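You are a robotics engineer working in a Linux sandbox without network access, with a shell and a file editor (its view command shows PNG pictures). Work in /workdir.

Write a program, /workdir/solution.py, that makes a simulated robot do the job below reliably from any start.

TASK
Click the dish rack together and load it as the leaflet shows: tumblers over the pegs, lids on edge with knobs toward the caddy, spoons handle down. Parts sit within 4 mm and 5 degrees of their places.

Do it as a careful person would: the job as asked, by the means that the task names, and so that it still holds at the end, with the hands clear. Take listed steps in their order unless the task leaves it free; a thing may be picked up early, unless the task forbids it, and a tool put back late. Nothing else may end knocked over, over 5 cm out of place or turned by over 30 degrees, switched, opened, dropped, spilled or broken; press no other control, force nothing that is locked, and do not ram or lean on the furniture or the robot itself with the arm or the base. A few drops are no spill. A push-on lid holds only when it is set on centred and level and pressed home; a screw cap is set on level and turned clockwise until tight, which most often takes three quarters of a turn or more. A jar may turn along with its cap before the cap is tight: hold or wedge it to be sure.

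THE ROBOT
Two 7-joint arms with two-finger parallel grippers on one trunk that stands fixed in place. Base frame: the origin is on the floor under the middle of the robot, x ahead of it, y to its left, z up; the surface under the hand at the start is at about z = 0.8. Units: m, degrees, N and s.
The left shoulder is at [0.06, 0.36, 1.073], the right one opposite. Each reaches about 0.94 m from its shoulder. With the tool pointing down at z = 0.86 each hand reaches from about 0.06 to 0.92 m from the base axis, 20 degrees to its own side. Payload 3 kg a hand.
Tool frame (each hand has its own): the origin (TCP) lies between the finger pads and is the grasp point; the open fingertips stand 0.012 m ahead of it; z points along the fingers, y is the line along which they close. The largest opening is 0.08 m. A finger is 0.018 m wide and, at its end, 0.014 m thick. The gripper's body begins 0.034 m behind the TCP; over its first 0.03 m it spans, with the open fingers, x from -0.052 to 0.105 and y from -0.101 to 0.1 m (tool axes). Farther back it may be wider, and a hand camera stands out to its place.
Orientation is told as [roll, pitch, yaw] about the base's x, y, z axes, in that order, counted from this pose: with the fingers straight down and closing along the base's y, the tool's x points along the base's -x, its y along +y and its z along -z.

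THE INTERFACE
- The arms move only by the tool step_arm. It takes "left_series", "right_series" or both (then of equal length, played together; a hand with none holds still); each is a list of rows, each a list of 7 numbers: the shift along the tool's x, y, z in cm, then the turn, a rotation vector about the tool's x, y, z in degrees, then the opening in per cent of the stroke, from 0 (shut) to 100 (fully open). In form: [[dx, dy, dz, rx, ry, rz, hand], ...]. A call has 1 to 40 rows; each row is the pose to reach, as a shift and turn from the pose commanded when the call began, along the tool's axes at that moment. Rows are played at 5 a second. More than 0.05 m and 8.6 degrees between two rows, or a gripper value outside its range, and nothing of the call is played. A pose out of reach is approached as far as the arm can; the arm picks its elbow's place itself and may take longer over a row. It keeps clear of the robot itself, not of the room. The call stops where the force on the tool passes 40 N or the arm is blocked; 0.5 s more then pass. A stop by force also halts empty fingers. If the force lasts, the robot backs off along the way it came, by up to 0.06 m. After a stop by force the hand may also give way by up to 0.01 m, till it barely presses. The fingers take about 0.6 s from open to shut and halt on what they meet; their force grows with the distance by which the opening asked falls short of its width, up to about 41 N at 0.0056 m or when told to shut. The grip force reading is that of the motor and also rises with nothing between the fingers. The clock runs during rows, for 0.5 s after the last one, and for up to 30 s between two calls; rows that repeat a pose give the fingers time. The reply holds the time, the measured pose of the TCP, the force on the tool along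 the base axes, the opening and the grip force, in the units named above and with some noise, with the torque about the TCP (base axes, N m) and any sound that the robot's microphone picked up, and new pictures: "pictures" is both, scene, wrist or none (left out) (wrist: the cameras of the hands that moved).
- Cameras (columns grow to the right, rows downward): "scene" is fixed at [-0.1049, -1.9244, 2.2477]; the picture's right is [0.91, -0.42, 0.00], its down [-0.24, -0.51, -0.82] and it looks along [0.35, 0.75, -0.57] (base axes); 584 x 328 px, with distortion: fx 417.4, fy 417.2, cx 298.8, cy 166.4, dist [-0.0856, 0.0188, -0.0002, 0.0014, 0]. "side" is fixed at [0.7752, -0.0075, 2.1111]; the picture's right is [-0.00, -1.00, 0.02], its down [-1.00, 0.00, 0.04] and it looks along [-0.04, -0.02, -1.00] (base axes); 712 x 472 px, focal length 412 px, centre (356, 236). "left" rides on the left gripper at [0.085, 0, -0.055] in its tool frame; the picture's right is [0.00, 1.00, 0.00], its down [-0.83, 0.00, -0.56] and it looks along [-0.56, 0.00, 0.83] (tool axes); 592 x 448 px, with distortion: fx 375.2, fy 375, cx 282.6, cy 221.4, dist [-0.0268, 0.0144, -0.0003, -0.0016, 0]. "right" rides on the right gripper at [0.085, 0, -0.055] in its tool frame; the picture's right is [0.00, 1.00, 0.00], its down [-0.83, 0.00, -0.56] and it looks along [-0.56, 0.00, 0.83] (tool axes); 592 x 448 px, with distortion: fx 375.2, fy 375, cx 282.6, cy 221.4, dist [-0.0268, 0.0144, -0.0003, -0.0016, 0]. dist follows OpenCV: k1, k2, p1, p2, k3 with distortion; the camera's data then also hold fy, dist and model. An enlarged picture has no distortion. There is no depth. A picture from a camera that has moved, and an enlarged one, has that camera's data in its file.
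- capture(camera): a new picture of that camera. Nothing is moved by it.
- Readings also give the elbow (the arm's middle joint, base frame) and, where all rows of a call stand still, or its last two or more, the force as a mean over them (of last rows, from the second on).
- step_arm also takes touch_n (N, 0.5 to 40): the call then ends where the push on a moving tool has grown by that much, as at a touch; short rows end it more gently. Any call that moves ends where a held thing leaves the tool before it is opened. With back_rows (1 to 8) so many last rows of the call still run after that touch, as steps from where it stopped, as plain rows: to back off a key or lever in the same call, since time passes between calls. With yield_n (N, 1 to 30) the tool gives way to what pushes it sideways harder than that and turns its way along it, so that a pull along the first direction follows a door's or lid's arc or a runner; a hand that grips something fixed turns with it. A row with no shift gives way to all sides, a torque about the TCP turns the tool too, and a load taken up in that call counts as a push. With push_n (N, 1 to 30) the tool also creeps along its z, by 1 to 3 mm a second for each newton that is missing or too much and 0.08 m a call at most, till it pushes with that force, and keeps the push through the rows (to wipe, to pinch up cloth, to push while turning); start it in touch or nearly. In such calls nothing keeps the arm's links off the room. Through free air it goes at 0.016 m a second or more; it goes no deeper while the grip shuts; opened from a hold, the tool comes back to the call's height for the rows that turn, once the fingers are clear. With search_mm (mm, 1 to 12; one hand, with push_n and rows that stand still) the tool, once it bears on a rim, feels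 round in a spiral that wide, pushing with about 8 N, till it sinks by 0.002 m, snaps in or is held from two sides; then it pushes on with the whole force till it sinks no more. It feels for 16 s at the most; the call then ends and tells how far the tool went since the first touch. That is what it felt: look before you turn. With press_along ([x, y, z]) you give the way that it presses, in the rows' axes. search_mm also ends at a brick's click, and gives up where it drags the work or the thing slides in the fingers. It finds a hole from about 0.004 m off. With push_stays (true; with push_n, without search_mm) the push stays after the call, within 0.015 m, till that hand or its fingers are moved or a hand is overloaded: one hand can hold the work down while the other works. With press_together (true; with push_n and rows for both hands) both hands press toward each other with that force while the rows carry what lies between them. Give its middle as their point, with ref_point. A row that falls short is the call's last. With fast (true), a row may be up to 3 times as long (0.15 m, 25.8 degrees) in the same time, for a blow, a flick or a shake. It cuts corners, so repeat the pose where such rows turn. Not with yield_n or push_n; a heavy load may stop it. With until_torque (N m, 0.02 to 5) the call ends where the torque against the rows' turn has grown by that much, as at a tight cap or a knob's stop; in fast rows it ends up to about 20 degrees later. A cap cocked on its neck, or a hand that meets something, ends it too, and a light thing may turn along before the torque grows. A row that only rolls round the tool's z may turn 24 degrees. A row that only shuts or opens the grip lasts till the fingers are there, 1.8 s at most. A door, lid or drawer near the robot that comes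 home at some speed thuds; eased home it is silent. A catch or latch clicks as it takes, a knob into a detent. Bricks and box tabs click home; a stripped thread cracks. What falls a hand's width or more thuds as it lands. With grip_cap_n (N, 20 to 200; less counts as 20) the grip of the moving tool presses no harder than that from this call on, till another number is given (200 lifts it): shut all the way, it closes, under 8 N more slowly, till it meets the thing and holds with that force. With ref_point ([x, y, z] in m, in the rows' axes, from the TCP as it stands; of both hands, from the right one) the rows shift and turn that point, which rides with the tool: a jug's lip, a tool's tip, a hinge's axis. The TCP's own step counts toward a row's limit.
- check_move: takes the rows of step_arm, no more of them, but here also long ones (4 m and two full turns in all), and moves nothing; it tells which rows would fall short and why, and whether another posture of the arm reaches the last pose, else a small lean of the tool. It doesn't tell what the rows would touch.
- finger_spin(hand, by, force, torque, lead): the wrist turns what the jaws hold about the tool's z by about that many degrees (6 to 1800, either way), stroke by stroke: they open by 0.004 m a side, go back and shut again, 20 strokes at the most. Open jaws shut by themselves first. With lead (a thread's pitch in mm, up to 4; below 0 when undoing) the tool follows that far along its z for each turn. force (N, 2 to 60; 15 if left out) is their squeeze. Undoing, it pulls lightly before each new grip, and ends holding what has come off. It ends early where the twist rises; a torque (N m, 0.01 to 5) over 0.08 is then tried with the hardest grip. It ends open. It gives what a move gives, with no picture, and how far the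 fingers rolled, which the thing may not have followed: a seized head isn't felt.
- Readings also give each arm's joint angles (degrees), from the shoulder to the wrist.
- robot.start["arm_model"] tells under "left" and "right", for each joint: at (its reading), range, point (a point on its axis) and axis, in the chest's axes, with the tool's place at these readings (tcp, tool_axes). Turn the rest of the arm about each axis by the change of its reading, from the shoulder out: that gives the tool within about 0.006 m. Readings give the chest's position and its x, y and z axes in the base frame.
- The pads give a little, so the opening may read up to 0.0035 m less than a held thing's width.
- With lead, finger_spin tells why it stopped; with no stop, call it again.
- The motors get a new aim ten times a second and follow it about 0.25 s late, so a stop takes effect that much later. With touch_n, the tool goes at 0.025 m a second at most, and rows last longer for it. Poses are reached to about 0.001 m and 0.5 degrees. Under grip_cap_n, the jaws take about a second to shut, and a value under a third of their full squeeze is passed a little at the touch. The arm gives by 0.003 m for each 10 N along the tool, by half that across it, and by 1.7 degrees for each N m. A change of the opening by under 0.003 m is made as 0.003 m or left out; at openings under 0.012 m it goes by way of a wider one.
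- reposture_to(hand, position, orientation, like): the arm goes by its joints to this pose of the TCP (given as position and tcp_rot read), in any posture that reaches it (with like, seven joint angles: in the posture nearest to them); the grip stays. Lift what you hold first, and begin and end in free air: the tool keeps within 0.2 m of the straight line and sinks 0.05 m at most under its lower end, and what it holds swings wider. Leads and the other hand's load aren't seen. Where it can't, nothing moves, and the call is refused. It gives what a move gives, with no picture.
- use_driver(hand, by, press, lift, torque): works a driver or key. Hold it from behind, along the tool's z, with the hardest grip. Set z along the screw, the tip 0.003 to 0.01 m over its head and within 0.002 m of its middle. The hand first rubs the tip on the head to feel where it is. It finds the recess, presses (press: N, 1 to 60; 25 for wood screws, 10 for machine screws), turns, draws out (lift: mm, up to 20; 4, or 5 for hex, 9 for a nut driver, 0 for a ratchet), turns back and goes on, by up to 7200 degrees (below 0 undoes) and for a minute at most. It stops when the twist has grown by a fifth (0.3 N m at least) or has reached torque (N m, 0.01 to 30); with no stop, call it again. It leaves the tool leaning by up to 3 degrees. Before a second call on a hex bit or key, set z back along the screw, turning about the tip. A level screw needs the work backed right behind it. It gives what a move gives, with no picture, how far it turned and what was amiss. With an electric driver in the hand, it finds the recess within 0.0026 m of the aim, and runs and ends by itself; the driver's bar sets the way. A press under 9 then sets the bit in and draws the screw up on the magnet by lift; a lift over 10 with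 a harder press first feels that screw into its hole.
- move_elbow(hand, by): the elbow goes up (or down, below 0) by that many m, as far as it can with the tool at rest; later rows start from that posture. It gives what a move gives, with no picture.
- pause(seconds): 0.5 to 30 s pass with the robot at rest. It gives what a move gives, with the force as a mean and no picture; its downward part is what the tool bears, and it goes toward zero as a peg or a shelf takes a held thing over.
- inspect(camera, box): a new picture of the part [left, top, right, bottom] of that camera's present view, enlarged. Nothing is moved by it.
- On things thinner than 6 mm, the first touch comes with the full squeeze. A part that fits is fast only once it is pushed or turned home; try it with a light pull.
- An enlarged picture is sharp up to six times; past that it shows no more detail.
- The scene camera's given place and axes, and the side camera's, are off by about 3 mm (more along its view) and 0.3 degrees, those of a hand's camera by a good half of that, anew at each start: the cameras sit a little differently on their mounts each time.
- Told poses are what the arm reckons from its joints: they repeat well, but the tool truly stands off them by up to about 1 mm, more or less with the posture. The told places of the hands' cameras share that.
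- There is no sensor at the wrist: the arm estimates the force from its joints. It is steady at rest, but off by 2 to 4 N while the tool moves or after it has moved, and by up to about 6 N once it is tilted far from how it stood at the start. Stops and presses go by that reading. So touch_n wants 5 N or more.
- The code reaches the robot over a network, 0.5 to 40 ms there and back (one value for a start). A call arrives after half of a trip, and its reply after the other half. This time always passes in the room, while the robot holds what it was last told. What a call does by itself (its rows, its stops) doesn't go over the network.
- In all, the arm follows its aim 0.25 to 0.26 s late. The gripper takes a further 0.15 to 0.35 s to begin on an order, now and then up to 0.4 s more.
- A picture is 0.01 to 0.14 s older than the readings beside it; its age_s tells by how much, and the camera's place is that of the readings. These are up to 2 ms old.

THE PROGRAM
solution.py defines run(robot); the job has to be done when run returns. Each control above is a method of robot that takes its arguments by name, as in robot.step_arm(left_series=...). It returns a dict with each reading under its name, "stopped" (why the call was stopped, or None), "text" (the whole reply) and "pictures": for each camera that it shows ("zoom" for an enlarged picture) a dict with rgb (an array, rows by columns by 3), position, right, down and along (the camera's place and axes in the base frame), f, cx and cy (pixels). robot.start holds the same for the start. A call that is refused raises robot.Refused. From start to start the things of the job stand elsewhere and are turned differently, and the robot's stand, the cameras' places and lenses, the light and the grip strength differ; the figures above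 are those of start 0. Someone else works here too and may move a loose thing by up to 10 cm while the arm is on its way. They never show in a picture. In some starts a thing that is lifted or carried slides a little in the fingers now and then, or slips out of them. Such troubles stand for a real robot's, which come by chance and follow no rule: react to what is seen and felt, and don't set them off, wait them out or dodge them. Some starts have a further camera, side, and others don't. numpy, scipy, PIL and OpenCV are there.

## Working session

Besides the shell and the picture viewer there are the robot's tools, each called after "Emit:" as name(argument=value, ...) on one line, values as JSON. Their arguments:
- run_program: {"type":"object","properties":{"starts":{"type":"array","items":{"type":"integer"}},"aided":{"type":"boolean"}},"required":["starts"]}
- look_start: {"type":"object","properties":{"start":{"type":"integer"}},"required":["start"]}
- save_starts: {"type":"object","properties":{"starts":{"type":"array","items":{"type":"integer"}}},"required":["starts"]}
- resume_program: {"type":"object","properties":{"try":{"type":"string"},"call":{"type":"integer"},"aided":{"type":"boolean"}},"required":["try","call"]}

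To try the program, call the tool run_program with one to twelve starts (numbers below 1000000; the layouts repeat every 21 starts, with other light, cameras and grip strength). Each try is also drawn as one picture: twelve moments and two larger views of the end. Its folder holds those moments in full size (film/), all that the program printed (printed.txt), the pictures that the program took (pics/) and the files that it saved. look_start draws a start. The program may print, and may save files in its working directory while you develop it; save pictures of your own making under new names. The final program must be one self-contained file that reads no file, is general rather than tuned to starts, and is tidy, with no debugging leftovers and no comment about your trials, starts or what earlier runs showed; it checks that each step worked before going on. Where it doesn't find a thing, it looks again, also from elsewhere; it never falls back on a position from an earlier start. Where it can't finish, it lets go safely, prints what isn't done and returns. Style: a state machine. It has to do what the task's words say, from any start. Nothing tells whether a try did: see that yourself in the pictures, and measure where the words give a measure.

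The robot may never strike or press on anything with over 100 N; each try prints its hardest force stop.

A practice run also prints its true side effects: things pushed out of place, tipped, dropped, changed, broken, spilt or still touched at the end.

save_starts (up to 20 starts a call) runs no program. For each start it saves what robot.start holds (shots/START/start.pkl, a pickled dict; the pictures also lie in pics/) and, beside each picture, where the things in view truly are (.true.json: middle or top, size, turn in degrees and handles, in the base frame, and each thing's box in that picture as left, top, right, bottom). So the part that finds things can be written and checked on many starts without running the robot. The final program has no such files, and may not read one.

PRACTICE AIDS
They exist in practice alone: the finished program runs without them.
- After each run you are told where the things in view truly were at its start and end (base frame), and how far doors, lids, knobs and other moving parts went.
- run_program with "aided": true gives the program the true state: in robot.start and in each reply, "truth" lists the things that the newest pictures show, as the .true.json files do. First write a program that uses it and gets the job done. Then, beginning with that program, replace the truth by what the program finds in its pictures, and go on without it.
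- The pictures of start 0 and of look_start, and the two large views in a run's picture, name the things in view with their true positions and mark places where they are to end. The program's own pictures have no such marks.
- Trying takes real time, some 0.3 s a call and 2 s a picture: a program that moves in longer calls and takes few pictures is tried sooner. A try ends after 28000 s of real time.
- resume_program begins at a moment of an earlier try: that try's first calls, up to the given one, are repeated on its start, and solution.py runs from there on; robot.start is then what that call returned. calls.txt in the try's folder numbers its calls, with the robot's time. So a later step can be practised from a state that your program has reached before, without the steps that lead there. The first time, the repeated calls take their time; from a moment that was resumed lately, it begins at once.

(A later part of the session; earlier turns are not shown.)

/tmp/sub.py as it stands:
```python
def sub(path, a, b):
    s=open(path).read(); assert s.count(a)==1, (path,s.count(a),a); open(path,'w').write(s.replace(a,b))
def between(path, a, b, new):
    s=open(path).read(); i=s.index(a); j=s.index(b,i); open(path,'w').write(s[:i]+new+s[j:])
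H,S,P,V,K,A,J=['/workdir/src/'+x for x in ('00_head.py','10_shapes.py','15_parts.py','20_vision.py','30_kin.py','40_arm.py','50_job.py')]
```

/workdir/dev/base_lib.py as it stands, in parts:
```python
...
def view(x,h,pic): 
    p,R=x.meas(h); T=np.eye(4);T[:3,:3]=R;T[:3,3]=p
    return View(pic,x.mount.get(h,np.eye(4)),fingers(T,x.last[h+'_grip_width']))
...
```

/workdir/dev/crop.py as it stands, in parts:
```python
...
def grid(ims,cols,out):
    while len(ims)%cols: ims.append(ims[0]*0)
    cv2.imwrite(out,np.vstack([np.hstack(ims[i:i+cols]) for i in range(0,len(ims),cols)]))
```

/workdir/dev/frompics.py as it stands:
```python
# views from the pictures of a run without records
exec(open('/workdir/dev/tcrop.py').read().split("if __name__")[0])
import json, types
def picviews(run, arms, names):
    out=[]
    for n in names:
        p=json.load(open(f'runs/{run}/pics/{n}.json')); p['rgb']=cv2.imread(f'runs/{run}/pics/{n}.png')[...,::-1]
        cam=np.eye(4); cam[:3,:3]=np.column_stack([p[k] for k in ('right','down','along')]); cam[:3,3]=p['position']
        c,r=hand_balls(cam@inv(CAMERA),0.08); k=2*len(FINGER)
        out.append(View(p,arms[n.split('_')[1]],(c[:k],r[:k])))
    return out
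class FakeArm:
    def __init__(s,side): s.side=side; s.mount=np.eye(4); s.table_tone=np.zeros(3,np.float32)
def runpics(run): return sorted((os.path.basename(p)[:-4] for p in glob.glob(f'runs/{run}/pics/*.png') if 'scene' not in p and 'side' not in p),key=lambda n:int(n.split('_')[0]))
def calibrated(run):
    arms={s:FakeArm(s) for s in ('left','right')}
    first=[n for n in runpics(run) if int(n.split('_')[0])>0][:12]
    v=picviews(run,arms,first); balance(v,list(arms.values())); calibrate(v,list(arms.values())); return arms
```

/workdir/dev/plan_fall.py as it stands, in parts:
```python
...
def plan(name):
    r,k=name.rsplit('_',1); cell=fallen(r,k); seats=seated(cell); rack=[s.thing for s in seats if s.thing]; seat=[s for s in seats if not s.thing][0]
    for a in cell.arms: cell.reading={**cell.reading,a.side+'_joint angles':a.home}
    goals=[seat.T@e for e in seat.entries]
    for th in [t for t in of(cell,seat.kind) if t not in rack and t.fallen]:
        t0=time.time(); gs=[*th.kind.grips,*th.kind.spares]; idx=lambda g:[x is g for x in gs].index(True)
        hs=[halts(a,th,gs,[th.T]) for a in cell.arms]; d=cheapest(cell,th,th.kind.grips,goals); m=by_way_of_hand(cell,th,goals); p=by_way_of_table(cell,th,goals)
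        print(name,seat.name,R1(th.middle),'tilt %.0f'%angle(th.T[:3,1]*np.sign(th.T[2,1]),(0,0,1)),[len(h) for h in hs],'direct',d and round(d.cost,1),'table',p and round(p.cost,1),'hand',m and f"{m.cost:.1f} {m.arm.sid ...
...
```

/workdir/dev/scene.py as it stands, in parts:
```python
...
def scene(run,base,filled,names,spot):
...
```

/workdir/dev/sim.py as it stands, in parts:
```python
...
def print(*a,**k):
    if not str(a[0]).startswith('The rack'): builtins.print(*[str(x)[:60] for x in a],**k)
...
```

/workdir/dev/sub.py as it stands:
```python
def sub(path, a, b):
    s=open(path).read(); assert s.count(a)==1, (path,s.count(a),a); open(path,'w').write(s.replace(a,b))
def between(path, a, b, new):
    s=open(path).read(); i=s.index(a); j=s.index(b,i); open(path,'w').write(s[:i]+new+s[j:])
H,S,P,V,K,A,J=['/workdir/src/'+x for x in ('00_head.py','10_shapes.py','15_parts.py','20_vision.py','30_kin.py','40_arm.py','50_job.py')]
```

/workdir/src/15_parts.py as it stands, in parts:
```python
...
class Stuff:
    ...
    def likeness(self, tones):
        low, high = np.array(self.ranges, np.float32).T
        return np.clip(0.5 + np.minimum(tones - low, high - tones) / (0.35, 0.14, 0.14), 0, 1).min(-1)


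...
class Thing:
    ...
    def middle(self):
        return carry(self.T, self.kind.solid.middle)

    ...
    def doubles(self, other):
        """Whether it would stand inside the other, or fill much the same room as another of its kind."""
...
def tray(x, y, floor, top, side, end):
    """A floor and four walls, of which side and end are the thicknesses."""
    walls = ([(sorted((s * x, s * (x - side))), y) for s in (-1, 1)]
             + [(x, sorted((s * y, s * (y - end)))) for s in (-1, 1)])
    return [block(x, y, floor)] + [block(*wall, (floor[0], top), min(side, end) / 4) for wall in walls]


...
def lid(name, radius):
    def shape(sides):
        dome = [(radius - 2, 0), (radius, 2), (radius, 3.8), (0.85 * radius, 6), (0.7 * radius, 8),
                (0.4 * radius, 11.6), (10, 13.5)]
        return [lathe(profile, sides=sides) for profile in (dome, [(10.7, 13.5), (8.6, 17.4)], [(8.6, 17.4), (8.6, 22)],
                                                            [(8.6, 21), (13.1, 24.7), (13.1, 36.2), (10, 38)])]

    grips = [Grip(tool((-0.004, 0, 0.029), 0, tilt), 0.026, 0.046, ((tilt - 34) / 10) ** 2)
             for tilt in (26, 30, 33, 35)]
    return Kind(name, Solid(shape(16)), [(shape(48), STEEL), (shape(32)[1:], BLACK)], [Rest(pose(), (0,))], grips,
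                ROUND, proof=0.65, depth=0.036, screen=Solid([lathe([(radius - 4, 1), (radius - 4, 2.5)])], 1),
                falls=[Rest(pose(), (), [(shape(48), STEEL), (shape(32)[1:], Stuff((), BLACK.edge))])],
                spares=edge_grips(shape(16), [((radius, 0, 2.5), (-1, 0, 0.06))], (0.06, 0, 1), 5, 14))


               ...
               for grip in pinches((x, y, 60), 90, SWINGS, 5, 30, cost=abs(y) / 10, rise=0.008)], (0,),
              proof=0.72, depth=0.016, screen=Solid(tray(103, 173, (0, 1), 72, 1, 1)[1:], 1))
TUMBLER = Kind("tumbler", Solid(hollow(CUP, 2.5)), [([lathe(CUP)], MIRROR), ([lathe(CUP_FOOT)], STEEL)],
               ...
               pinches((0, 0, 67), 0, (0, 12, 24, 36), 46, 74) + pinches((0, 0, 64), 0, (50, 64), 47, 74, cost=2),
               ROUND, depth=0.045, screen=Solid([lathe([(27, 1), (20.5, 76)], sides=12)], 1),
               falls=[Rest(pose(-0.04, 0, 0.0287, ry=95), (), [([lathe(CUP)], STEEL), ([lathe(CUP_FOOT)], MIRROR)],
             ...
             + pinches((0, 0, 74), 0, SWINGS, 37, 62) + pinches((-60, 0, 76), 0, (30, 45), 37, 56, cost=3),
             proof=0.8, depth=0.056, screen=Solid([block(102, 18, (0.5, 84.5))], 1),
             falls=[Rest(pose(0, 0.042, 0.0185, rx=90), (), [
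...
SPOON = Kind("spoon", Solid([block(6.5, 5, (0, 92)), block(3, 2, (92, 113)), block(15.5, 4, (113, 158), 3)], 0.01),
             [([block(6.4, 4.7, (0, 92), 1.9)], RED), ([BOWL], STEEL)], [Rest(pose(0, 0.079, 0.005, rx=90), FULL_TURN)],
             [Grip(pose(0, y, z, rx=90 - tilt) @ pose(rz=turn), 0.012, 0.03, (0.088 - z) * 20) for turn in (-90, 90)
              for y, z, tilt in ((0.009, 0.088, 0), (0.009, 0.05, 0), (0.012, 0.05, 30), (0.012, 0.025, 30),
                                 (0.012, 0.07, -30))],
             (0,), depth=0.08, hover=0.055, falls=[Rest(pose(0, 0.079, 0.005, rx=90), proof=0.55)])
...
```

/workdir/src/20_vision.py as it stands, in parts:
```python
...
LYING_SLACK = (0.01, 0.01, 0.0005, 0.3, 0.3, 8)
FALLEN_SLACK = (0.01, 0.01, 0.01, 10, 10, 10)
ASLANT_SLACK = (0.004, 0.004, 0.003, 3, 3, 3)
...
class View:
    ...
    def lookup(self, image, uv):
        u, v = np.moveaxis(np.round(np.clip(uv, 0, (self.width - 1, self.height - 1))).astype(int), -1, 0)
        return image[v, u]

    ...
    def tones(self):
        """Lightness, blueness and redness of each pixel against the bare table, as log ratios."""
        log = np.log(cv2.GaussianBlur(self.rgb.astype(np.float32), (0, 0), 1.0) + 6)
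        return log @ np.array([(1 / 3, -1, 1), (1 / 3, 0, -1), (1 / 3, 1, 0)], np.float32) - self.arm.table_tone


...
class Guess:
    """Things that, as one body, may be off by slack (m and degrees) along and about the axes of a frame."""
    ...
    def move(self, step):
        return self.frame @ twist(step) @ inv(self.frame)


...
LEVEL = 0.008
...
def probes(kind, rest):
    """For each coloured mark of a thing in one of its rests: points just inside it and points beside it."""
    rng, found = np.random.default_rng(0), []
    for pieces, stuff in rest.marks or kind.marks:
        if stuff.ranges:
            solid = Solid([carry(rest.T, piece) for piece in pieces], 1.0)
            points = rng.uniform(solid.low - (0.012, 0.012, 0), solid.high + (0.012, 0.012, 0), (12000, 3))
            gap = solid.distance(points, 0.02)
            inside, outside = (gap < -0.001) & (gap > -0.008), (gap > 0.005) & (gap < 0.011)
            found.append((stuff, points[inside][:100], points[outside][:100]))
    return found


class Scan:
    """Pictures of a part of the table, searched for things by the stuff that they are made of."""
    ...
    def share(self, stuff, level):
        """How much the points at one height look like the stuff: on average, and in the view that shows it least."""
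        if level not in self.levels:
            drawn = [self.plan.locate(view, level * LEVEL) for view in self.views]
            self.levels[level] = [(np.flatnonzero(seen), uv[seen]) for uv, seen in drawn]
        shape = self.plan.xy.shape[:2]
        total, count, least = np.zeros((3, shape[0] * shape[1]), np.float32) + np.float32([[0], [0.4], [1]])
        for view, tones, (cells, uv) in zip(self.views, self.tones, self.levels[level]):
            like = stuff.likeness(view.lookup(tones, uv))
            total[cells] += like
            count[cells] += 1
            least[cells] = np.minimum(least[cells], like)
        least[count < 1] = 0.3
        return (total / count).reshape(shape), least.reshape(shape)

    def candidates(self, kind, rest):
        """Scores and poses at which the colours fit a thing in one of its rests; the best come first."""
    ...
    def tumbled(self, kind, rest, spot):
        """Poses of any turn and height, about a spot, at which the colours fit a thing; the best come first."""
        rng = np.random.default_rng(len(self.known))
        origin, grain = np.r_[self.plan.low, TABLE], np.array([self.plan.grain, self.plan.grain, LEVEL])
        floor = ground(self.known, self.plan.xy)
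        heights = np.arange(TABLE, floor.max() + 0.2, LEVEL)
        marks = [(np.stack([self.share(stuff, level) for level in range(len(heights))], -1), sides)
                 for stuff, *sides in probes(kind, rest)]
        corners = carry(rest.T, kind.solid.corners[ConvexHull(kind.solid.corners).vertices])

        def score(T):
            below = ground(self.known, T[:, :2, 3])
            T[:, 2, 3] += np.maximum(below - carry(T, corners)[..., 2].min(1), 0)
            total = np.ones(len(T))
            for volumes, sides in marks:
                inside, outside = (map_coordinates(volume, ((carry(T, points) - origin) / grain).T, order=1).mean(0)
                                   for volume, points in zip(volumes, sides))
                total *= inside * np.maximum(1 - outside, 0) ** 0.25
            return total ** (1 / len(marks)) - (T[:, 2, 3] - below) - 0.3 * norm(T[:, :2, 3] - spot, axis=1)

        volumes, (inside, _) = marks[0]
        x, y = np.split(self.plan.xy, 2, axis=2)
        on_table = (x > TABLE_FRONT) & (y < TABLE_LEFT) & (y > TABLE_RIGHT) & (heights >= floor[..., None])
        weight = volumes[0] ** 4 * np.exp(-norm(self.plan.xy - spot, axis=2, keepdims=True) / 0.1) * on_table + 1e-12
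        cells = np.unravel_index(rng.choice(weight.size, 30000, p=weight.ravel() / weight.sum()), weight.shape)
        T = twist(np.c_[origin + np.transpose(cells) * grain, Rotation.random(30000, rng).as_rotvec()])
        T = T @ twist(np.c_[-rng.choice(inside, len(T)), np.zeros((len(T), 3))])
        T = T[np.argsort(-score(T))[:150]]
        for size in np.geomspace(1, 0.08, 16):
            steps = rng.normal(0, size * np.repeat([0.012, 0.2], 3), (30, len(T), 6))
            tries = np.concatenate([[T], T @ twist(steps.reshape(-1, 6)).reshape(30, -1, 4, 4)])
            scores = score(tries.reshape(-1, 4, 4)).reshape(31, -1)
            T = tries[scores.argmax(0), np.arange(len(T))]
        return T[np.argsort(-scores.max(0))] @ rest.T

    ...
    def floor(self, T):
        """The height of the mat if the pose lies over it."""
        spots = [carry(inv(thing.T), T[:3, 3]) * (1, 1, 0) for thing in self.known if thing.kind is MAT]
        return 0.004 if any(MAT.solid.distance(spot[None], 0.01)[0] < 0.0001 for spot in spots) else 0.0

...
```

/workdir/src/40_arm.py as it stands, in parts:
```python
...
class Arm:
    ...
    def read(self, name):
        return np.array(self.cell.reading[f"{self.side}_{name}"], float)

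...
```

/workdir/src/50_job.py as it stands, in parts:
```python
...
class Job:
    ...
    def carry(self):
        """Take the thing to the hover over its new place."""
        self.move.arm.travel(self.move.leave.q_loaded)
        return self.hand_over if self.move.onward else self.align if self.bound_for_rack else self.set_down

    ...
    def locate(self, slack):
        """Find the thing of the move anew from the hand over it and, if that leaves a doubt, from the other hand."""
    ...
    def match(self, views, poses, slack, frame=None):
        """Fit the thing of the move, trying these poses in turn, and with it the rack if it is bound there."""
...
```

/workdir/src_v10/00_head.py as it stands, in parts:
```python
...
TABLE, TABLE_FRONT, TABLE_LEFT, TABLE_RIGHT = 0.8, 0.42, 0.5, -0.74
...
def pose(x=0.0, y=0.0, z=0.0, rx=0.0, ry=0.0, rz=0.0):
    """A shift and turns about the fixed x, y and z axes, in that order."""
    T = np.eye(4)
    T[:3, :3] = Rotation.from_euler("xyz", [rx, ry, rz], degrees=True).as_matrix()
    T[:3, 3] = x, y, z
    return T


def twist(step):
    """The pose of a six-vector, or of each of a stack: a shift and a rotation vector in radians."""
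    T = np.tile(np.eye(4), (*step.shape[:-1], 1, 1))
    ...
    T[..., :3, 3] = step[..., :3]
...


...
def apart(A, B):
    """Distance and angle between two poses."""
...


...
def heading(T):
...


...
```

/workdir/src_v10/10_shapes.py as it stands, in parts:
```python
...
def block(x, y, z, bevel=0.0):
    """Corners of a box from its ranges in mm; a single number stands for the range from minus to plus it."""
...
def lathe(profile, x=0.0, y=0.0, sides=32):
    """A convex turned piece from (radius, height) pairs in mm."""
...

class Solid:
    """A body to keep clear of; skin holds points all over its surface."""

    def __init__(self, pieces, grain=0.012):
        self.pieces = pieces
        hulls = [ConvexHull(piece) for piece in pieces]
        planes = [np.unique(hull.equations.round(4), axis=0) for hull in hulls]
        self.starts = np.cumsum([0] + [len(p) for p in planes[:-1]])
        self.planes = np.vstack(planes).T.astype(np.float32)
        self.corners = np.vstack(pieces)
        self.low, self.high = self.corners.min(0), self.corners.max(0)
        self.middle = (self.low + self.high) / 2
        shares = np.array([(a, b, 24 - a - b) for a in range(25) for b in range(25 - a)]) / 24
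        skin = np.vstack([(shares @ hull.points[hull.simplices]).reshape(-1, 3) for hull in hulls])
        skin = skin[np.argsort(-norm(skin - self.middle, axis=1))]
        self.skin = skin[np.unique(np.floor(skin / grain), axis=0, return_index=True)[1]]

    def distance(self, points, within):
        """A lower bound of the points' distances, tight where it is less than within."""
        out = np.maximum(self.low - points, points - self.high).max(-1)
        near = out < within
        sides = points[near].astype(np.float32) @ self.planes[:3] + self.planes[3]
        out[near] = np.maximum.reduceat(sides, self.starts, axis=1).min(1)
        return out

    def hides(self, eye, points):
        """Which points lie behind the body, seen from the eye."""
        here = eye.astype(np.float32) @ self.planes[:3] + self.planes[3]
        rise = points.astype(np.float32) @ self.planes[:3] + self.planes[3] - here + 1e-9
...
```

View /workdir/runs/043_start307/film.png

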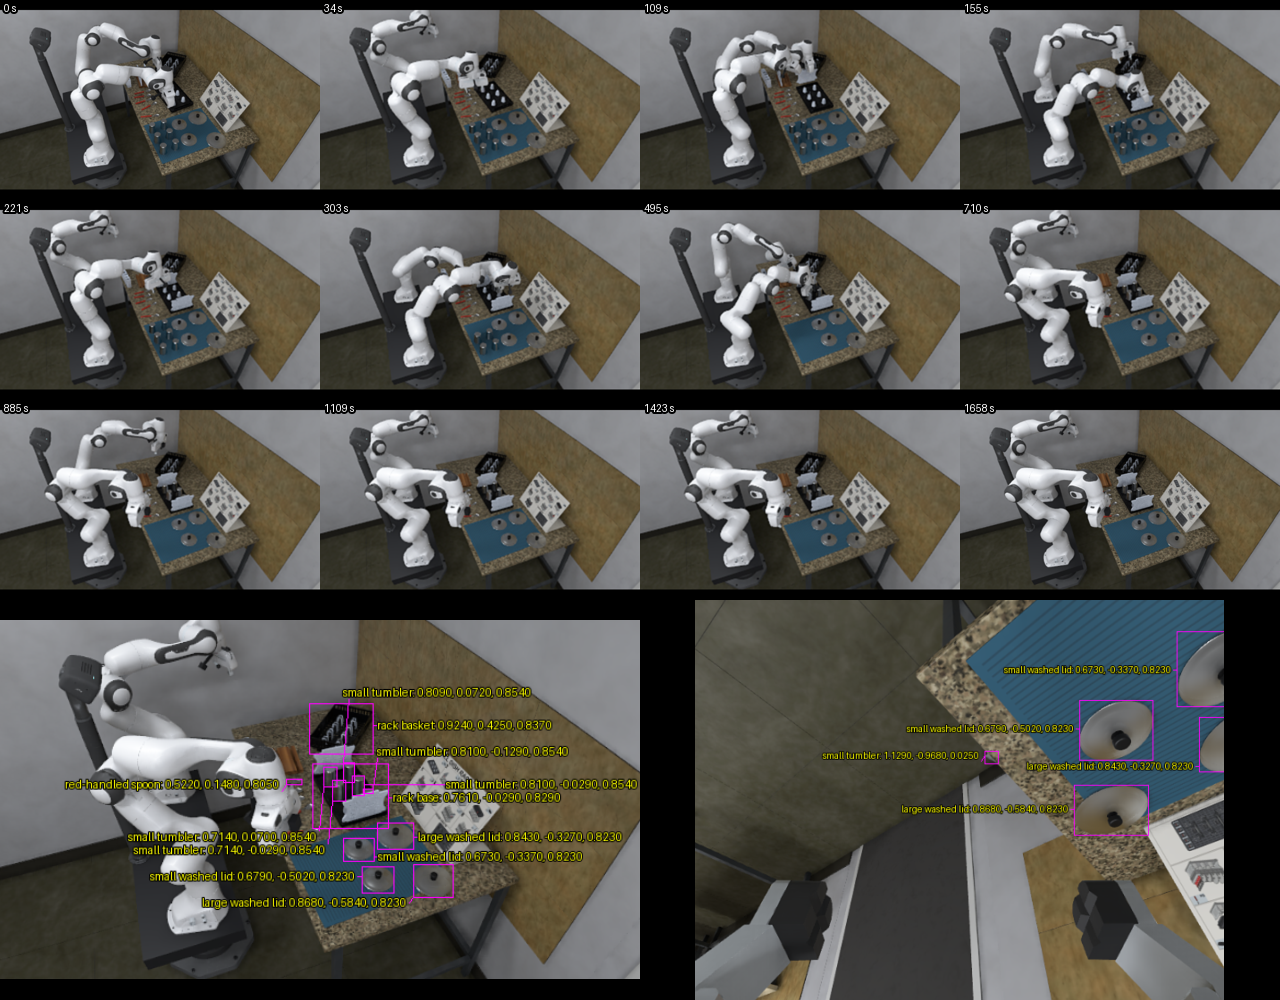

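```bash
cd /workdir && cat /tmp/r0.txt /tmp/r1.txt | python -c "
import sys,re,collections
d=collections.defaultdict(list)
for l in sys.stdin:
    m=re.match(r'(\S+) ([a-z ]+?)( \d)? \d+s seat=(\S+)',l)
    if m: d[m[2]].append((float(m[4]),'F' if 'FILLED' in l else '',m[1]))
for k,v in d.items(): print(k,' '.join('%.2f%s'%x[:2] for x in sorted(v)))
print(sorted(d['spoon']))
"; cat /tmp/r0.txt /tmp/r1.txt | sort | grep -E "^042" | grep -vE "MISSING|FILLED" | sed -E 's/ +/ /g' | cut -c1-190
cat > /tmp/t316.py <<'EOF'
exec(open('/workdir/dev/scene.py').read())
run='043_start316'; names=runpics(run)[175:191]
_fit=fit
def fit(views,guesses,*a,**k):
    r=_fit(views,guesses,*a,**k); t=guesses[0].things[0]
    if t.kind.name=='spoon' and (t.middle[2]>0.95 or r[0].support>0.3): print('  ',R1(carry(r[0].move,t.middle)),'%.2f %.2f %d'%(r[0].support,r[0].weakest,r[0].length))
    return r
for filled in (16,17):
    job,views=scene(run,(0.761,-0.07,-4),filled,names,(0.53,0.0)); print([s.name for s in job.seats if not s.thing])
grid(pc(views,np.array([0.52,0.02,0.805]),half=0.12,size=300,n=2)+pc(views,np.array([0.75,-0.225,1.07]),half=0.12,size=300,n=2),4,'v/c.png')
EOF
OMP_NUM_THREADS=1 python /tmp/t316.py | cut -c1-400
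```

```text
tumbler 0.08 0.08 0.11 0.11 0.11 0.11 0.12 0.13 0.13 0.13 0.13 0.13 0.13 0.13 0.14 0.14 0.15 0.15 0.15 0.15 0.16 0.16 0.16 0.17 0.17 0.18 0.18 0.18 0.19 0.21 0.21 0.21 0.21 0.22 0.22 0.22 0.22 0.22 0.22 0.22 0.22 0.23 0.24 0.24 0.25 0.25 0.28 0.28 0.33 0.55 0.58 0.60 0.64 0.64F 0.65 0.67 0.67 0.68 0.68F 0.70 0.73F 0.73F
caddy 0.06 0.07 0.09 0.14 0.14 0.17 0.19 0.23 0.24 0.27 0.27 0.30 0.31 0.42 0.42 0.89F 0.98F
end panel 0.07 0.07 0.07 0.08 0.08 0.08 0.09 0.09 0.09 0.09 0.09 0.09 0.09 0.10 0.10 0.10 0.10 0.10 0.10 0.11 0.11 0.11 0.11 0.12 0.12 0.13 0.13 0.13 0.14 0.15 0.15 0.18 0.22
lid 0.22 0.22 0.23 0.24 0.25 0.26 0.30 0.31 0.32 0.32 0.32 0.33 0.33 0.39 0.48 0.52F 0.56 0.59F 0.61F 0.63F 0.63F 0.64 0.64F 0.66F 0.66F 0.66F 0.66F 0.67F 0.68F 0.71F
spoon 0.09 0.22 0.22 0.25 0.25 0.29 0.34 0.34 0.42
basket 0.10 0.12 0.12
[(0.09, '', '042_start0:12'), (0.22, '', '039_start12:4'), (0.22, '', '039_start19:5'), (0.25, '', '040_start215:1'), (0.25, '', '042_start17:9'), (0.29, '', '040_start210:4'), (0.34, '', '039_start19:6'), (0.34, '', '040_start213:1'), (0.42, '', '031_start1:3')]
042_start0:1 end panel 1 14s seat=0.11 panel [582.7 164.2 876.7] z[-0.0 0.0 1.0];
042_start0:12 spoon 1 9s seat=0.09 spoon [544.3 -101.5 805.6] z[1.0 0.1 -0.0];
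042_start0:4 basket 50s seat=0.10 basket [808.4 316.2 838.0] z[-0.0 -0.0 1.0];
042_start0:6 lid 4 9s seat=0.31 small lid [684.8 -580.0 822.5] z[-0.0 -0.0 1.0];
042_start0:8 caddy 57s seat=0.42 <0.95/1111 0.79/1467* 0.79/1473> caddy [748.0 -188.3 1035.5] z[-0.1 -0.8 0.5];
042_start13:1 tumbler 5 14s seat=0.60 tumbler [708.8 -35.1 854.5] z[0.0 -0.0 1.0];
042_start14:1 tumbler 1 10s seat=0.58 tumbler [822.7 -21.8 854.8] z[0.0 0.0 1.0];
042_start14:6 caddy 50s seat=0.31 <0.99/725 0.80/1092* 0.80/1092> caddy [764.3 448.2 818.9] z[-1.0 -0.0 0.0];
042_start15:1 tumbler 2 10s seat=0.55 tumbler [803.0 -139.3 853.6] z[-0.0 0.0 1.0];
042_start15:5 caddy 58s seat=0.24 <1.00/1261 0.76/2025* 0.76/2025> caddy [773.6 331.8 818.3] z[-1.0 -0.2 0.0];
042_start16:5 tumbler 2 59s seat=0.22 <0.45/86* 0.00/70 0.00/70> <0.43/306* 0.36/358 0.37/356> tumbler [880.9 -791.8 840.2] z[-0.6 0.8 0.2]; tumbler [427.5 141.7 838.5] z[-0.3 0.6 -0.8];
042_start17:1 tumbler 1 10s seat=0.67 tumbler [801.0 8.8 854.6] z[-0.0 0.0 1.0];
042_start17:3 lid 4 9s seat=0.64 small lid [796.0 -172.8 1029.1] z[0.0 -1.0 -0.1];
042_start18:1 tumbler 5 10s seat=0.68 tumbler [725.9 -101.9 854.1] z[-0.0 0.0 1.0];
042_start18:2 lid 2 49s seat=0.26 <0.67/699* 0.00/605 0.00/608> large lid [806.7 -28.5 1051.2] z[-0.0 -1.0 0.2];
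042_start18:5 caddy 39s seat=0.27 <0.89/647 0.77/844* 0.77/844> caddy [768.2 -269.9 1036.0] z[0.0 -0.8 0.6];
042_start18:6 caddy 66s seat=0.19 <0.98/1328 0.72/2252 0.72/2253*> caddy [726.8 192.0 818.3] z[-1.0 -0.3 0.0];
042_start19:1 tumbler 1 11s seat=0.70 tumbler [822.2 16.5 854.6] z[-0.0 0.0 1.0];
042_start19:2 tumbler 4 9s seat=0.15 tumbler [493.1 -478.5 843.3] z[0.0 -0.0 1.0];
042_start19:3 basket 36s seat=0.12 basket [858.6 327.8 837.6] z[-0.0 0.0 1.0];
042_start19:7 caddy 40s seat=0.27 <1.00/598 0.88/763 0.88/763*> caddy [779.7 -214.7 1032.7] z[0.0 0.9 0.5];
042_start1:1 tumbler 2 12s seat=0.24 tumbler [470.5 -418.4 843.9] z[0.0 0.0 1.0];
042_start1:2 tumbler 3 13s seat=0.67 tumbler [795.4 -171.2 854.6] z[0.0 0.0 1.0];
042_start1:5 lid 1 48s seat=0.24 <0.89/910* 0.00/784 0.00/784> large lid [724.6 85.4 1035.5] z[-0.0 -0.0 1.0];
042_start20:1 tumbler 2 24s seat=0.21 <0.70/541* 0.53/508 0.54/507> tumbler [834.7 -144.3 839.3] z[0.3 -1.0 -0.1];
   [539.0 -39.2 805.2] 0.67 0.55 525
   [538.9 -39.2 805.3] 0.69 0.57 527
   [538.6 -39.3 805.3] 0.72 0.53 529
   [498.6 -110.8 805.2] 0.71 0.69 438
   [498.6 -110.8 805.3] 0.71 0.69 438
   [498.5 -110.9 805.5] 0.74 0.67 437
   [524.4 -171.9 805.1] 0.76 0.69 317
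   [524.5 -171.9 805.3] 0.76 0.69 317
   [524.5 -172.0 805.6] 0.75 0.67 317
   [499.2 -248.4 805.1] 0.79 0.61 314
   [499.2 -248.4 805.2] 0.79 0.60 314
   [499.2 -248.5 805.6] 0.78 0.58 315
   [517.6 41.1 805.0] 0.75 0.64 410
   [517.7 41.1 805.1] 0.75 0.63 410
   [517.5 41.0 805.1] 0.78 0.66 407
before 501 MB
   [517.1 40.2 805.6] 0.63 0.54 960
   [517.2 40.2 805.6] 0.63 0.57 959
   [517.8 40.3 805.7] 0.67 0.51 960
   [528.0 11.7 805.7] 0.44 0.42 1154
   [528.1 11.6 806.0] 0.43 0.41 1153
   [528.0 11.5 805.5] 0.43 0.40 1145
   [426.6 39.0 805.7] 0.43 0.14 685
   [426.8 39.0 806.1] 0.45 0.15 686
   [426.7 39.1 806.3] 0.43 0.15 685
   [426.8 39.1 806.6] 0.44 0.15 687
   [789.1 -226.1 1043.0] 0.44 0.31 59
   [790.2 -222.6 1043.8] 0.29 0.06 57
   [788.2 -235.2 1042.7] 0.27 0.06 63
   [782.6 -227.9 1043.3] 0.41 0.27 63
   [798.0 -227.7 1044.6] 0.46 0.09 55
   [782.6 -219.2 1043.5] 0.17 0.02 62
   [798.3 -224.5 1043.5] 0.33 0.12 55
   [780.9 -234.2 1042.2] 0.31 0.11 66
   [797.7 -237.0 1042.9] 0.13 0.01 59
   [510.6 4.0 807.7] 0.34 0.15 1031
   [512.1 4.3 807.3] 0.35 0.12 1038
   [514.4 5.8 807.4] 0.36 0.13 1015
   [517.3 6.8 807.2] 0.38 0.15 1029
   [509.5 4.2 808.2] 0.32 0.22 1109
   [509.7 4.1 808.1] 0.33 0.22 1106
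   [437.5 -30.9 806.2] 0.33 0.09 767
   [442.9 -27.8 805.8] 0.35 0.08 808
survey 41s 620 MB
mat[682.5 -530.0 802.0]0 z[0.0 0.0 1.0]; leaflet on its stand[1074.5 -431.0 955.0]0 z[0.0 0.0 1.0]; panel holder[559.9 191.3 810.5]116 z[0.0 0.0 1.0]; spoon[517.2 40.2 805.6]90; MISSING spoon
['spoon 3', 'spoon 4', 'spoon 5']
before 620 MB
   [517.1 40.2 805.6] 0.63 0.54 960
   [517.2 40.2 805.6] 0.63 0.57 959
   [517.8 40.3 805.7] 0.67 0.51 960
   [528.0 11.7 805.7] 0.44 0.42 1154
   [528.1 11.6 806.0] 0.43 0.41 1153
   [528.0 11.5 805.5] 0.43 0.40 1145
   [426.6 39.0 805.7] 0.43 0.14 685
   [426.8 39.0 806.1] 0.45 0.15 686
   [426.7 39.1 806.3] 0.43 0.15 685
   [426.8 39.1 806.6] 0.44 0.15 687
   [749.0 -224.8 1043.5] 0.74 0.43 83
   [750.6 -215.4 1043.5] 0.16 0.09 78
   [748.7 -230.9 1042.9] 0.27 0.19 87
   [743.0 -223.8 1043.4] 0.46 0.38 79
   [755.8 -226.3 1043.1] 0.67 0.18 88
   [742.4 -210.9 1042.4] 0.43 0.16 75
   [758.7 -216.5 1042.9] 0.25 0.06 77
   [741.4 -233.7 1043.4] 0.36 0.29 83
   [758.0 -233.9 1043.1] 0.17 0.11 91
   [511.4 4.0 807.5] 0.35 0.14 1041
   [513.1 4.8 807.2] 0.35 0.12 1045
   [514.4 5.8 807.7] 0.37 0.16 1030
   [516.1 6.2 807.5] 0.37 0.15 1034
   [511.3 4.6 808.9] 0.34 0.22 998
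   [511.6 4.7 808.9] 0.33 0.17 998
   [510.9 4.1 808.8] 0.34 0.15 965
   [513.6 5.5 808.7] 0.34 0.14 973
   [438.5 -29.8 807.5] 0.32 0.09 771
   [443.3 -27.6 805.9] 0.35 0.07 811
   [442.2 -28.4 807.3] 0.31 0.09 802
   [445.7 -27.5 806.3] 0.33 0.08 824
   [447.1 -27.1 807.0] 0.36 0.10 824
survey 41s 644 MB
mat[682.5 -530.0 802.0]0 z[0.0 0.0 1.0]; leaflet on its stand[1074.5 -431.0 955.0]0 z[0.0 0.0 1.0]; panel holder[559.9 191.3 810.5]116 z[0.0 0.0 1.0]; spoon[517.2 40.2 805.6]90; MISSING spoon
['spoon 4', 'spoon 5']
```

```bash
cd /workdir && cat > /tmp/t316.py <<'EOF'
exec(open('/workdir/dev/scene.py').read())
run='043_start316'; arms=calibrated(run); views=picviews(run,arms,runpics(run)[175:191])
other=Thing(SPOON,pose(0.5172,0.0402,TABLE,rz=90)@SPOON.rests[0].T)
ims=pc(views,np.array([0.52,0.02,0.805]),half=0.11,size=320,n=4)
for roll in (0,90,180):
    T=pose(0.528,0.0117,TABLE,rz=-65)@SPOON.rests[0].T@pose(rz=roll)
    for slack in (LYING_SLACK,ASLANT_SLACK,FALLEN_SLACK):
        m,=fit(views,[Guess([Thing(SPOON,T)],slack)],[other],reach=0.01); th=Thing(SPOON,m.move@T); print(roll,R1(th.middle),R1(th.T[:3,2],1),R1(th.T[:3,1],1),'%.2f %.2f'%(m.support,m.weakest),th.doubles(other))
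    if roll==0: ims+=pc(views,np.array([0.52,0.02,0.805]),half=0.11,size=320,n=4,things=[th])
grid(ims,4,'v/c.png')
EOF
OMP_NUM_THREADS=1 python /tmp/t316.py | cut -c1-400
```

```text
0 [527.8 11.2 805.3] [-0.9 -0.4 -0.0] [-0.0 0.0 1.0] 0.21 0.17 True
0 [527.7 11.5 807.0] [-0.9 -0.4 -0.0] [-0.0 0.0 1.0] 0.22 0.20 True
0 [527.7 11.5 807.2] [-0.9 -0.4 -0.0] [-0.1 0.1 1.0] 0.22 0.19 True
90 [526.7 10.4 805.4] [-0.9 -0.4 0.0] [-0.4 0.9 0.0] 0.21 0.15 True
90 [526.4 10.7 807.1] [-0.9 -0.4 -0.0] [-0.4 0.9 -0.0] 0.23 0.13 False
90 [526.1 10.5 807.2] [-0.9 -0.4 -0.0] [-0.4 0.9 -0.0] 0.23 0.13 False
180 [526.8 11.0 805.5] [-0.9 -0.4 0.0] [-0.0 -0.0 -1.0] 0.20 0.17 True
180 [526.9 11.3 807.3] [-0.9 -0.4 0.0] [-0.0 -0.0 -1.0] 0.21 0.16 True
180 [526.7 11.2 807.4] [-0.9 -0.4 -0.0] [0.0 -0.1 -1.0] 0.21 0.17 True
```

View /workdir/v/c.png

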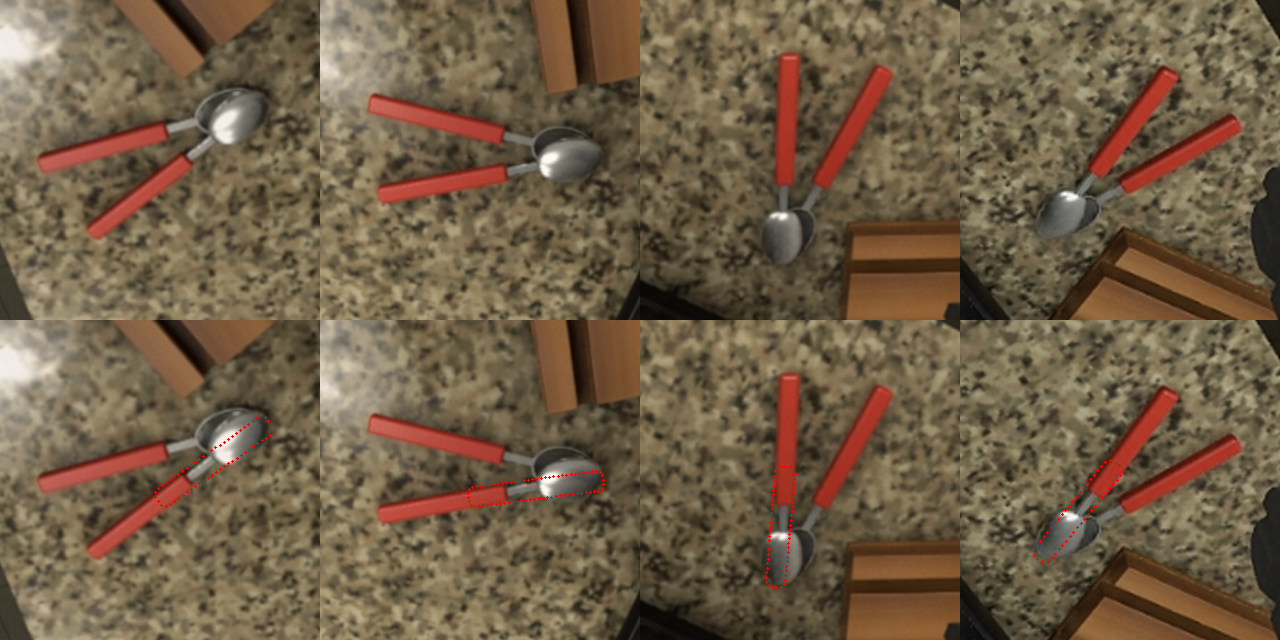

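```bash
cd /workdir && cat > /tmp/t316.py <<'EOF'
exec(open('/workdir/dev/scene.py').read())
run='043_start316'; arms=calibrated(run); views=picviews(run,arms,runpics(run)[175:191])
other=Thing(SPOON,pose(0.5172,0.0402,TABLE,rz=90)@SPOON.rests[0].T)
for roll in (0,180):
    T=pose(0.528,0.0117,TABLE,rz=115)@SPOON.rests[0].T@pose(rz=roll)
    for slack in (LYING_SLACK,ASLANT_SLACK,FALLEN_SLACK):
        m,=fit(views,[Guess([Thing(SPOON,T)],slack)],[other],reach=0.01); th=Thing(SPOON,m.move@T)
        per=[fit(views,[Guess([Thing(replace(SPOON,marks=[mk]),th.T)],(1e-4,)*3+(0.05,)*3)],[other],reach=0.002)[0] for mk in SPOON.marks]
        print(roll,R1(th.middle),R1(th.T[:3,2],1),R1(th.T[:3,1],1),'%.2f %.2f'%(m.support,m.weakest),th.doubles(other),['%.2f/%d'%(p.support,p.length) for p in per])
print(['%.2f/%d'%(p.support,p.length) for p in [fit(views,[Guess([Thing(replace(SPOON,marks=[mk]),other.T)],LYING_SLACK)],[],reach=0.004)[0] for mk in SPOON.marks]])
for v in views:
    m,=fit([v],[Guess([Thing(replace(SPOON,marks=SPOON.marks[:1]),th.T)],(1e-4,)*3+(0.05,)*3)],[other],reach=0.002); print(v.arm.side[0],'%.2f/%d'%(m.support,m.length),end='; ')
scan=Scan(views,[other]); print([(round(float(s),2),R1(Thing(SPOON,T).middle),round(heading(T))) for s,T in scan.candidates(SPOON,SPOON.rests[0])[:4]])
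EOF
OMP_NUM_THREADS=1 python /tmp/t316.py | cut -c1-700
```

```text
0 [528.1 11.6 805.7] [0.9 0.4 -0.0] [0.0 0.0 1.0] 0.46 0.44 True ['0.49/785', '0.39/232']
0 [528.1 11.7 806.2] [0.9 0.4 -0.0] [0.0 0.0 1.0] 0.46 0.44 True ['0.48/786', '0.38/233']
0 [528.1 11.7 806.4] [0.9 0.4 -0.0] [-0.0 0.1 1.0] 0.47 0.44 True ['0.48/784', '0.36/207']
180 [528.0 12.0 806.0] [0.9 0.4 -0.0] [-0.0 -0.0 -1.0] 0.48 0.45 True ['0.47/788', '0.54/152']
180 [527.8 11.9 806.8] [0.9 0.4 0.0] [-0.0 0.0 -1.0] 0.49 0.46 True ['0.48/790', '0.54/163']
180 [527.8 11.9 806.9] [0.9 0.4 0.0] [-0.0 0.1 -1.0] 0.49 0.46 True ['0.49/791', '0.52/179']
['0.77/583', '0.61/388']
r 0.00/158; r 0.00/211; l 0.62/40; l 0.00/0; l 0.80/35; l 0.89/57; l 0.88/57; l 0.00/0; l 0.96/69; l 0.98/65; r 0.00/0; r 0.00/0; r 0.00/0; r 1.00/52; r 0.98/47; r 0.00/0; [(0.42, '[1035.0 -300.0 805.0]', 76), (0.41, '[1045.0 -275.0 805.0]', -108), (0.36, '[955.0 -265.0 805.0]', -116), (0.31, '[505.0 -0.0 805.0]', 116)]
```

```bash
cd /workdir && python - <<'EOF'
exec(open('/workdir/dev/sub.py').read())
sub(S,'''        near = out < within
        sides = points[near].astype(np.float32) @ self.planes[:3] + self.planes[3]
        out[near] = np.maximum.reduceat(sides, self.starts, axis=1).min(1)
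        return out
''','''        near = out < within
        batches = np.array_split(points[near].astype(np.float32), 1 + near.sum() * self.planes.size // 4_000_000)
        sides = (batch @ self.planes[:3] + self.planes[3] for batch in batches)
        out[near] = np.concatenate([np.maximum.reduceat(some, self.starts, axis=1).min(1) for some in sides])
        return out
''')
sub(V,'''            drawn = [self.plan.locate(view, level * LEVEL) for view in self.views]
            self.levels[level] = [(np.flatnonzero(seen), uv[seen]) for uv, seen in drawn]
''','''            drawn = (self.plan.locate(view, level * LEVEL) for view in self.views)
            self.levels[level] = [(np.int32(np.flatnonzero(seen)), np.int16(uv[seen].round())) for uv, seen in drawn]
''')
sub(V,'''        for view, tones, (cells, uv) in zip(self.views, self.tones, self.levels[level]):
            like = stuff.likeness(view.lookup(tones, uv))
''','''        for tones, (cells, uv) in zip(self.tones, self.levels[level]):
            like = stuff.likeness(tones[uv[:, 1], uv[:, 0]])
''')
sub(V,'''        T = T[np.argsort(-score(T))[:150]]''','''        T = T[np.argsort(-np.concatenate([score(some) for some in np.split(T, 10)]))[:150]]''')
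EOF
sed -i 's/-4),17,runpics/-4),18,runpics/' /tmp/mem.py; OMP_NUM_THREADS=1 python /tmp/mem.py | cut -c1-400
```

```text
imports 83
module 97 106
views traced now/peak [21, 22] rss 120 119 0s
balance traced now/peak [21, 32] rss 121 130 0s
calibrate traced now/peak [21, 178] rss 124 283 2s
scan traced now/peak [59, 65] rss 169 283 0s
base traced now/peak [70, 96] rss 205 283 6s
basket traced now/peak [71, 237] rss 215 362 56s
small lid traced now/peak [72, 120] rss 218 362 5s
large lid traced now/peak [72, 120] rss 212 362 3s
spoon traced now/peak [72, 100] rss 212 362 7s
caddy traced now/peak [74, 95] rss 212 362 5s
panel traced now/peak [81, 122] rss 228 362 8s
tumbler traced now/peak [81, 97] rss 228 362 7s
before 362 MB
survey 17s 362 MB
mat[682.5 -530.0 802.0]0 z[0.0 0.0 1.0]; leaflet on its stand[1074.5 -431.0 955.0]0 z[0.0 0.0 1.0]; panel holder[559.9 191.3 810.5]116 z[0.0 0.0 1.0]; spoon[527.8 11.8 805.9]115; spoon[517.7 40.4 805.3]91;
survey traced now/peak [33, 130] rss 212 362 17s
True 9.97029267075272 [527.8 11.8 805.9] [0.0 12.0 50.0]
choose traced now/peak [33, 58] rss 213 362 22s
True 11.204931010559738 [527.8 11.8 805.9] [0.0 12.0 25.0]
choose traced now/peak [33, 58] rss 213 362 26s
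fallen traced now/peak [117, 270] rss 337 447 65s
```

```bash
cd /workdir && python - <<'EOF'
exec(open('/workdir/dev/sub.py').read())
between(S,'''class Solid:''','''    def distance(self''','''class Solid:
    """A body to keep clear of."""

    def __init__(self, pieces, grain=0.012):
        self.hulls, self.grain = [ConvexHull(piece) for piece in pieces], grain
        planes = [np.unique(hull.equations.round(4), axis=0) for hull in self.hulls]
        self.starts = np.cumsum([0] + [len(p) for p in planes[:-1]])
        self.planes = np.vstack(planes).T.astype(np.float32)
        self.corners = np.vstack(pieces)
        self.low, self.high = self.corners.min(0), self.corners.max(0)
        self.middle = (self.low + self.high) / 2

    @functools.cached_property
    def skin(self):
        """Points all over the surface, about a grain apart."""
        shares = np.array([(a, b, 24 - a - b) for a in range(25) for b in range(25 - a)]) / 24
        skin = np.vstack([(shares @ hull.points[hull.simplices]).reshape(-1, 3) for hull in self.hulls])
        skin = skin[np.argsort(-norm(skin - self.middle, axis=1))]
        return skin[np.unique(np.floor(skin / self.grain), axis=0, return_index=True)[1]]

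''')
sub(V,'''solid = Solid([carry(rest.T, piece) for piece in pieces], 1.0)''','''solid = Solid([carry(rest.T, piece) for piece in pieces])''')
sub(P,'''screen=Solid([lathe([(radius - 4, 1), (radius - 4, 2.5)])], 1)''','''screen=Solid([lathe([(radius - 4, 1), (radius - 4, 2.5)])])''')
sub(P,'''screen=Solid(tray(103, 173, (0, 1), 72, 1, 1)[1:], 1)''','''screen=Solid(tray(103, 173, (0, 1), 72, 1, 1)[1:])''')
sub(P,'''screen=Solid([lathe([(27, 1), (20.5, 76)], sides=12)], 1)''','''screen=Solid([lathe([(27, 1), (20.5, 76)], sides=12)])''')
sub(P,'''screen=Solid([block(102, 18, (0.5, 84.5))], 1)''','''screen=Solid([block(102, 18, (0.5, 84.5))])''')
between(V,'''        weight = volumes[0] ** 4''','''        T = T @ twist(np.c_[-rng.choice(inside''','''        cells = np.argwhere(on_table & (volumes[0] >= volumes[0][on_table].max() / 20))
        points = origin + cells * grain
        weight = volumes[0][tuple(cells.T)] ** 4 * np.exp(-norm(points[:, :2] - spot, axis=1) / 0.1) + 1e-12
        T = twist(np.c_[rng.choice(points, 30000, p=weight / weight.sum()), Rotation.random(30000, rng).as_rotvec()])
''')
sub(V,'''        marks = [(np.stack([self.share(stuff, level) for level in range(len(heights))], -1), sides)
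                 for stuff, *sides in probes(kind, rest)]
''','''        marks = [(np.stack([self.share(stuff, level) for level in range(len(heights))], -1), sides)
                 for stuff, *sides in probes(kind, rest)]
        self.levels.clear()
''')
EOF
grep -n "\.pieces" src/*.py dev/*.py | head; sed -i 's/^for k in range(2):/for k in range(0):/' /tmp/mem.py; OMP_NUM_THREADS=1 python /tmp/mem.py | cut -c1-400 | grep -E "basket|fallen|survey"; grep -h -A6 "STATE grasp basket" runs/040_start21[03]/log.txt | grep "#" | cut -c1-130 | head -8;  grep -h -A8 "STATE align basket" runs/040_start21[03]/log.txt | grep -E "fit@" | cut -c1-130 | head -4
```

```text
dev/top.py:8:            for p in t.kind.solid.pieces: cv2.polylines(im,[cv2.convexHull(px(carry(t.T,p)))],True,col)
basket traced now/peak [71, 99] rss 209 282 60s
survey 18s 282 MB
survey traced now/peak [33, 130] rss 214 282 18s
fallen traced now/peak [83, 265] rss 293 372 64s
  #412 t=605.2 l step p=[0.8824, 0.4635, 0.8617] r=[0.0, -15.2, -2.6] F=[1.2, 0.4, 0.6] w=0.0049
  #413 t=606.0 l step p=[0.8822, 0.4634, 0.8712] r=[0.7, -15.1, -2.8] F=[0.2, -0.9, -5.8] w=0.0049
  #414 t=607.1 l step p=[0.8821, 0.4641, 0.9123] r=[0.3, -15.2, -2.7] F=[-0.2, -0.3, -3.5] w=0.0049
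  #415 t=608.6 l repo p=[0.8349, 0.4779, 0.9128] r=[0.0, -14.7, -0.2] F=[1.2, 0.1, -4.1] w=0.0049
  #429 t=624.8 l step p=[0.834, 0.2639, 0.8593] r=[-0.1, -0.3, -0.1] F=[-0.2, -1.4, 0.8] w=0.0049
  #430 t=625.7 l step p=[0.8346, 0.2634, 0.8689] r=[-0.5, -0.2, -0.2] F=[0.1, -1.2, -3.6] w=0.0049
  #431 t=626.6 l step p=[0.8349, 0.263, 0.91] r=[0.1, 0.0, -0.3] F=[0.6, -0.9, -5.2] w=0.0049
  #432 t=630.1 l repo p=[0.7278, 0.378, 0.9097] r=[-0.1, 0.1, -93.0] F=[0.4, -0.6, -4.4] w=0.0049
    fit@436 align basket [1.3 1.4 0.3] [0.4 -0.1 0.4] s=0.76 n=64 | base [1.8 0.8 -0.1] [-0.0 0.1 -0.2] s=1.00 n=97
    fit@436 align basket [1.7 1.0 0.1] [0.4 4.8 0.3] s=0.68 n=52 | base [1.4 0.3 -0.1] [-0.0 0.1 -0.2] s=0.98 n=95
    fit@436 align basket [1.3 1.4 0.3] [0.4 -5.1 0.4] s=0.76 n=65 | base [1.8 0.8 -0.1] [-0.0 0.1 -0.2] s=1.00 n=97
    fit@436 align basket [4.5 -1.2 -2.1] [0.8 5.6 -0.2] s=0.42 n=35 | base [-0.8 2.0 0.1] [-0.1 0.0 0.1] s=0.96 n=90
```

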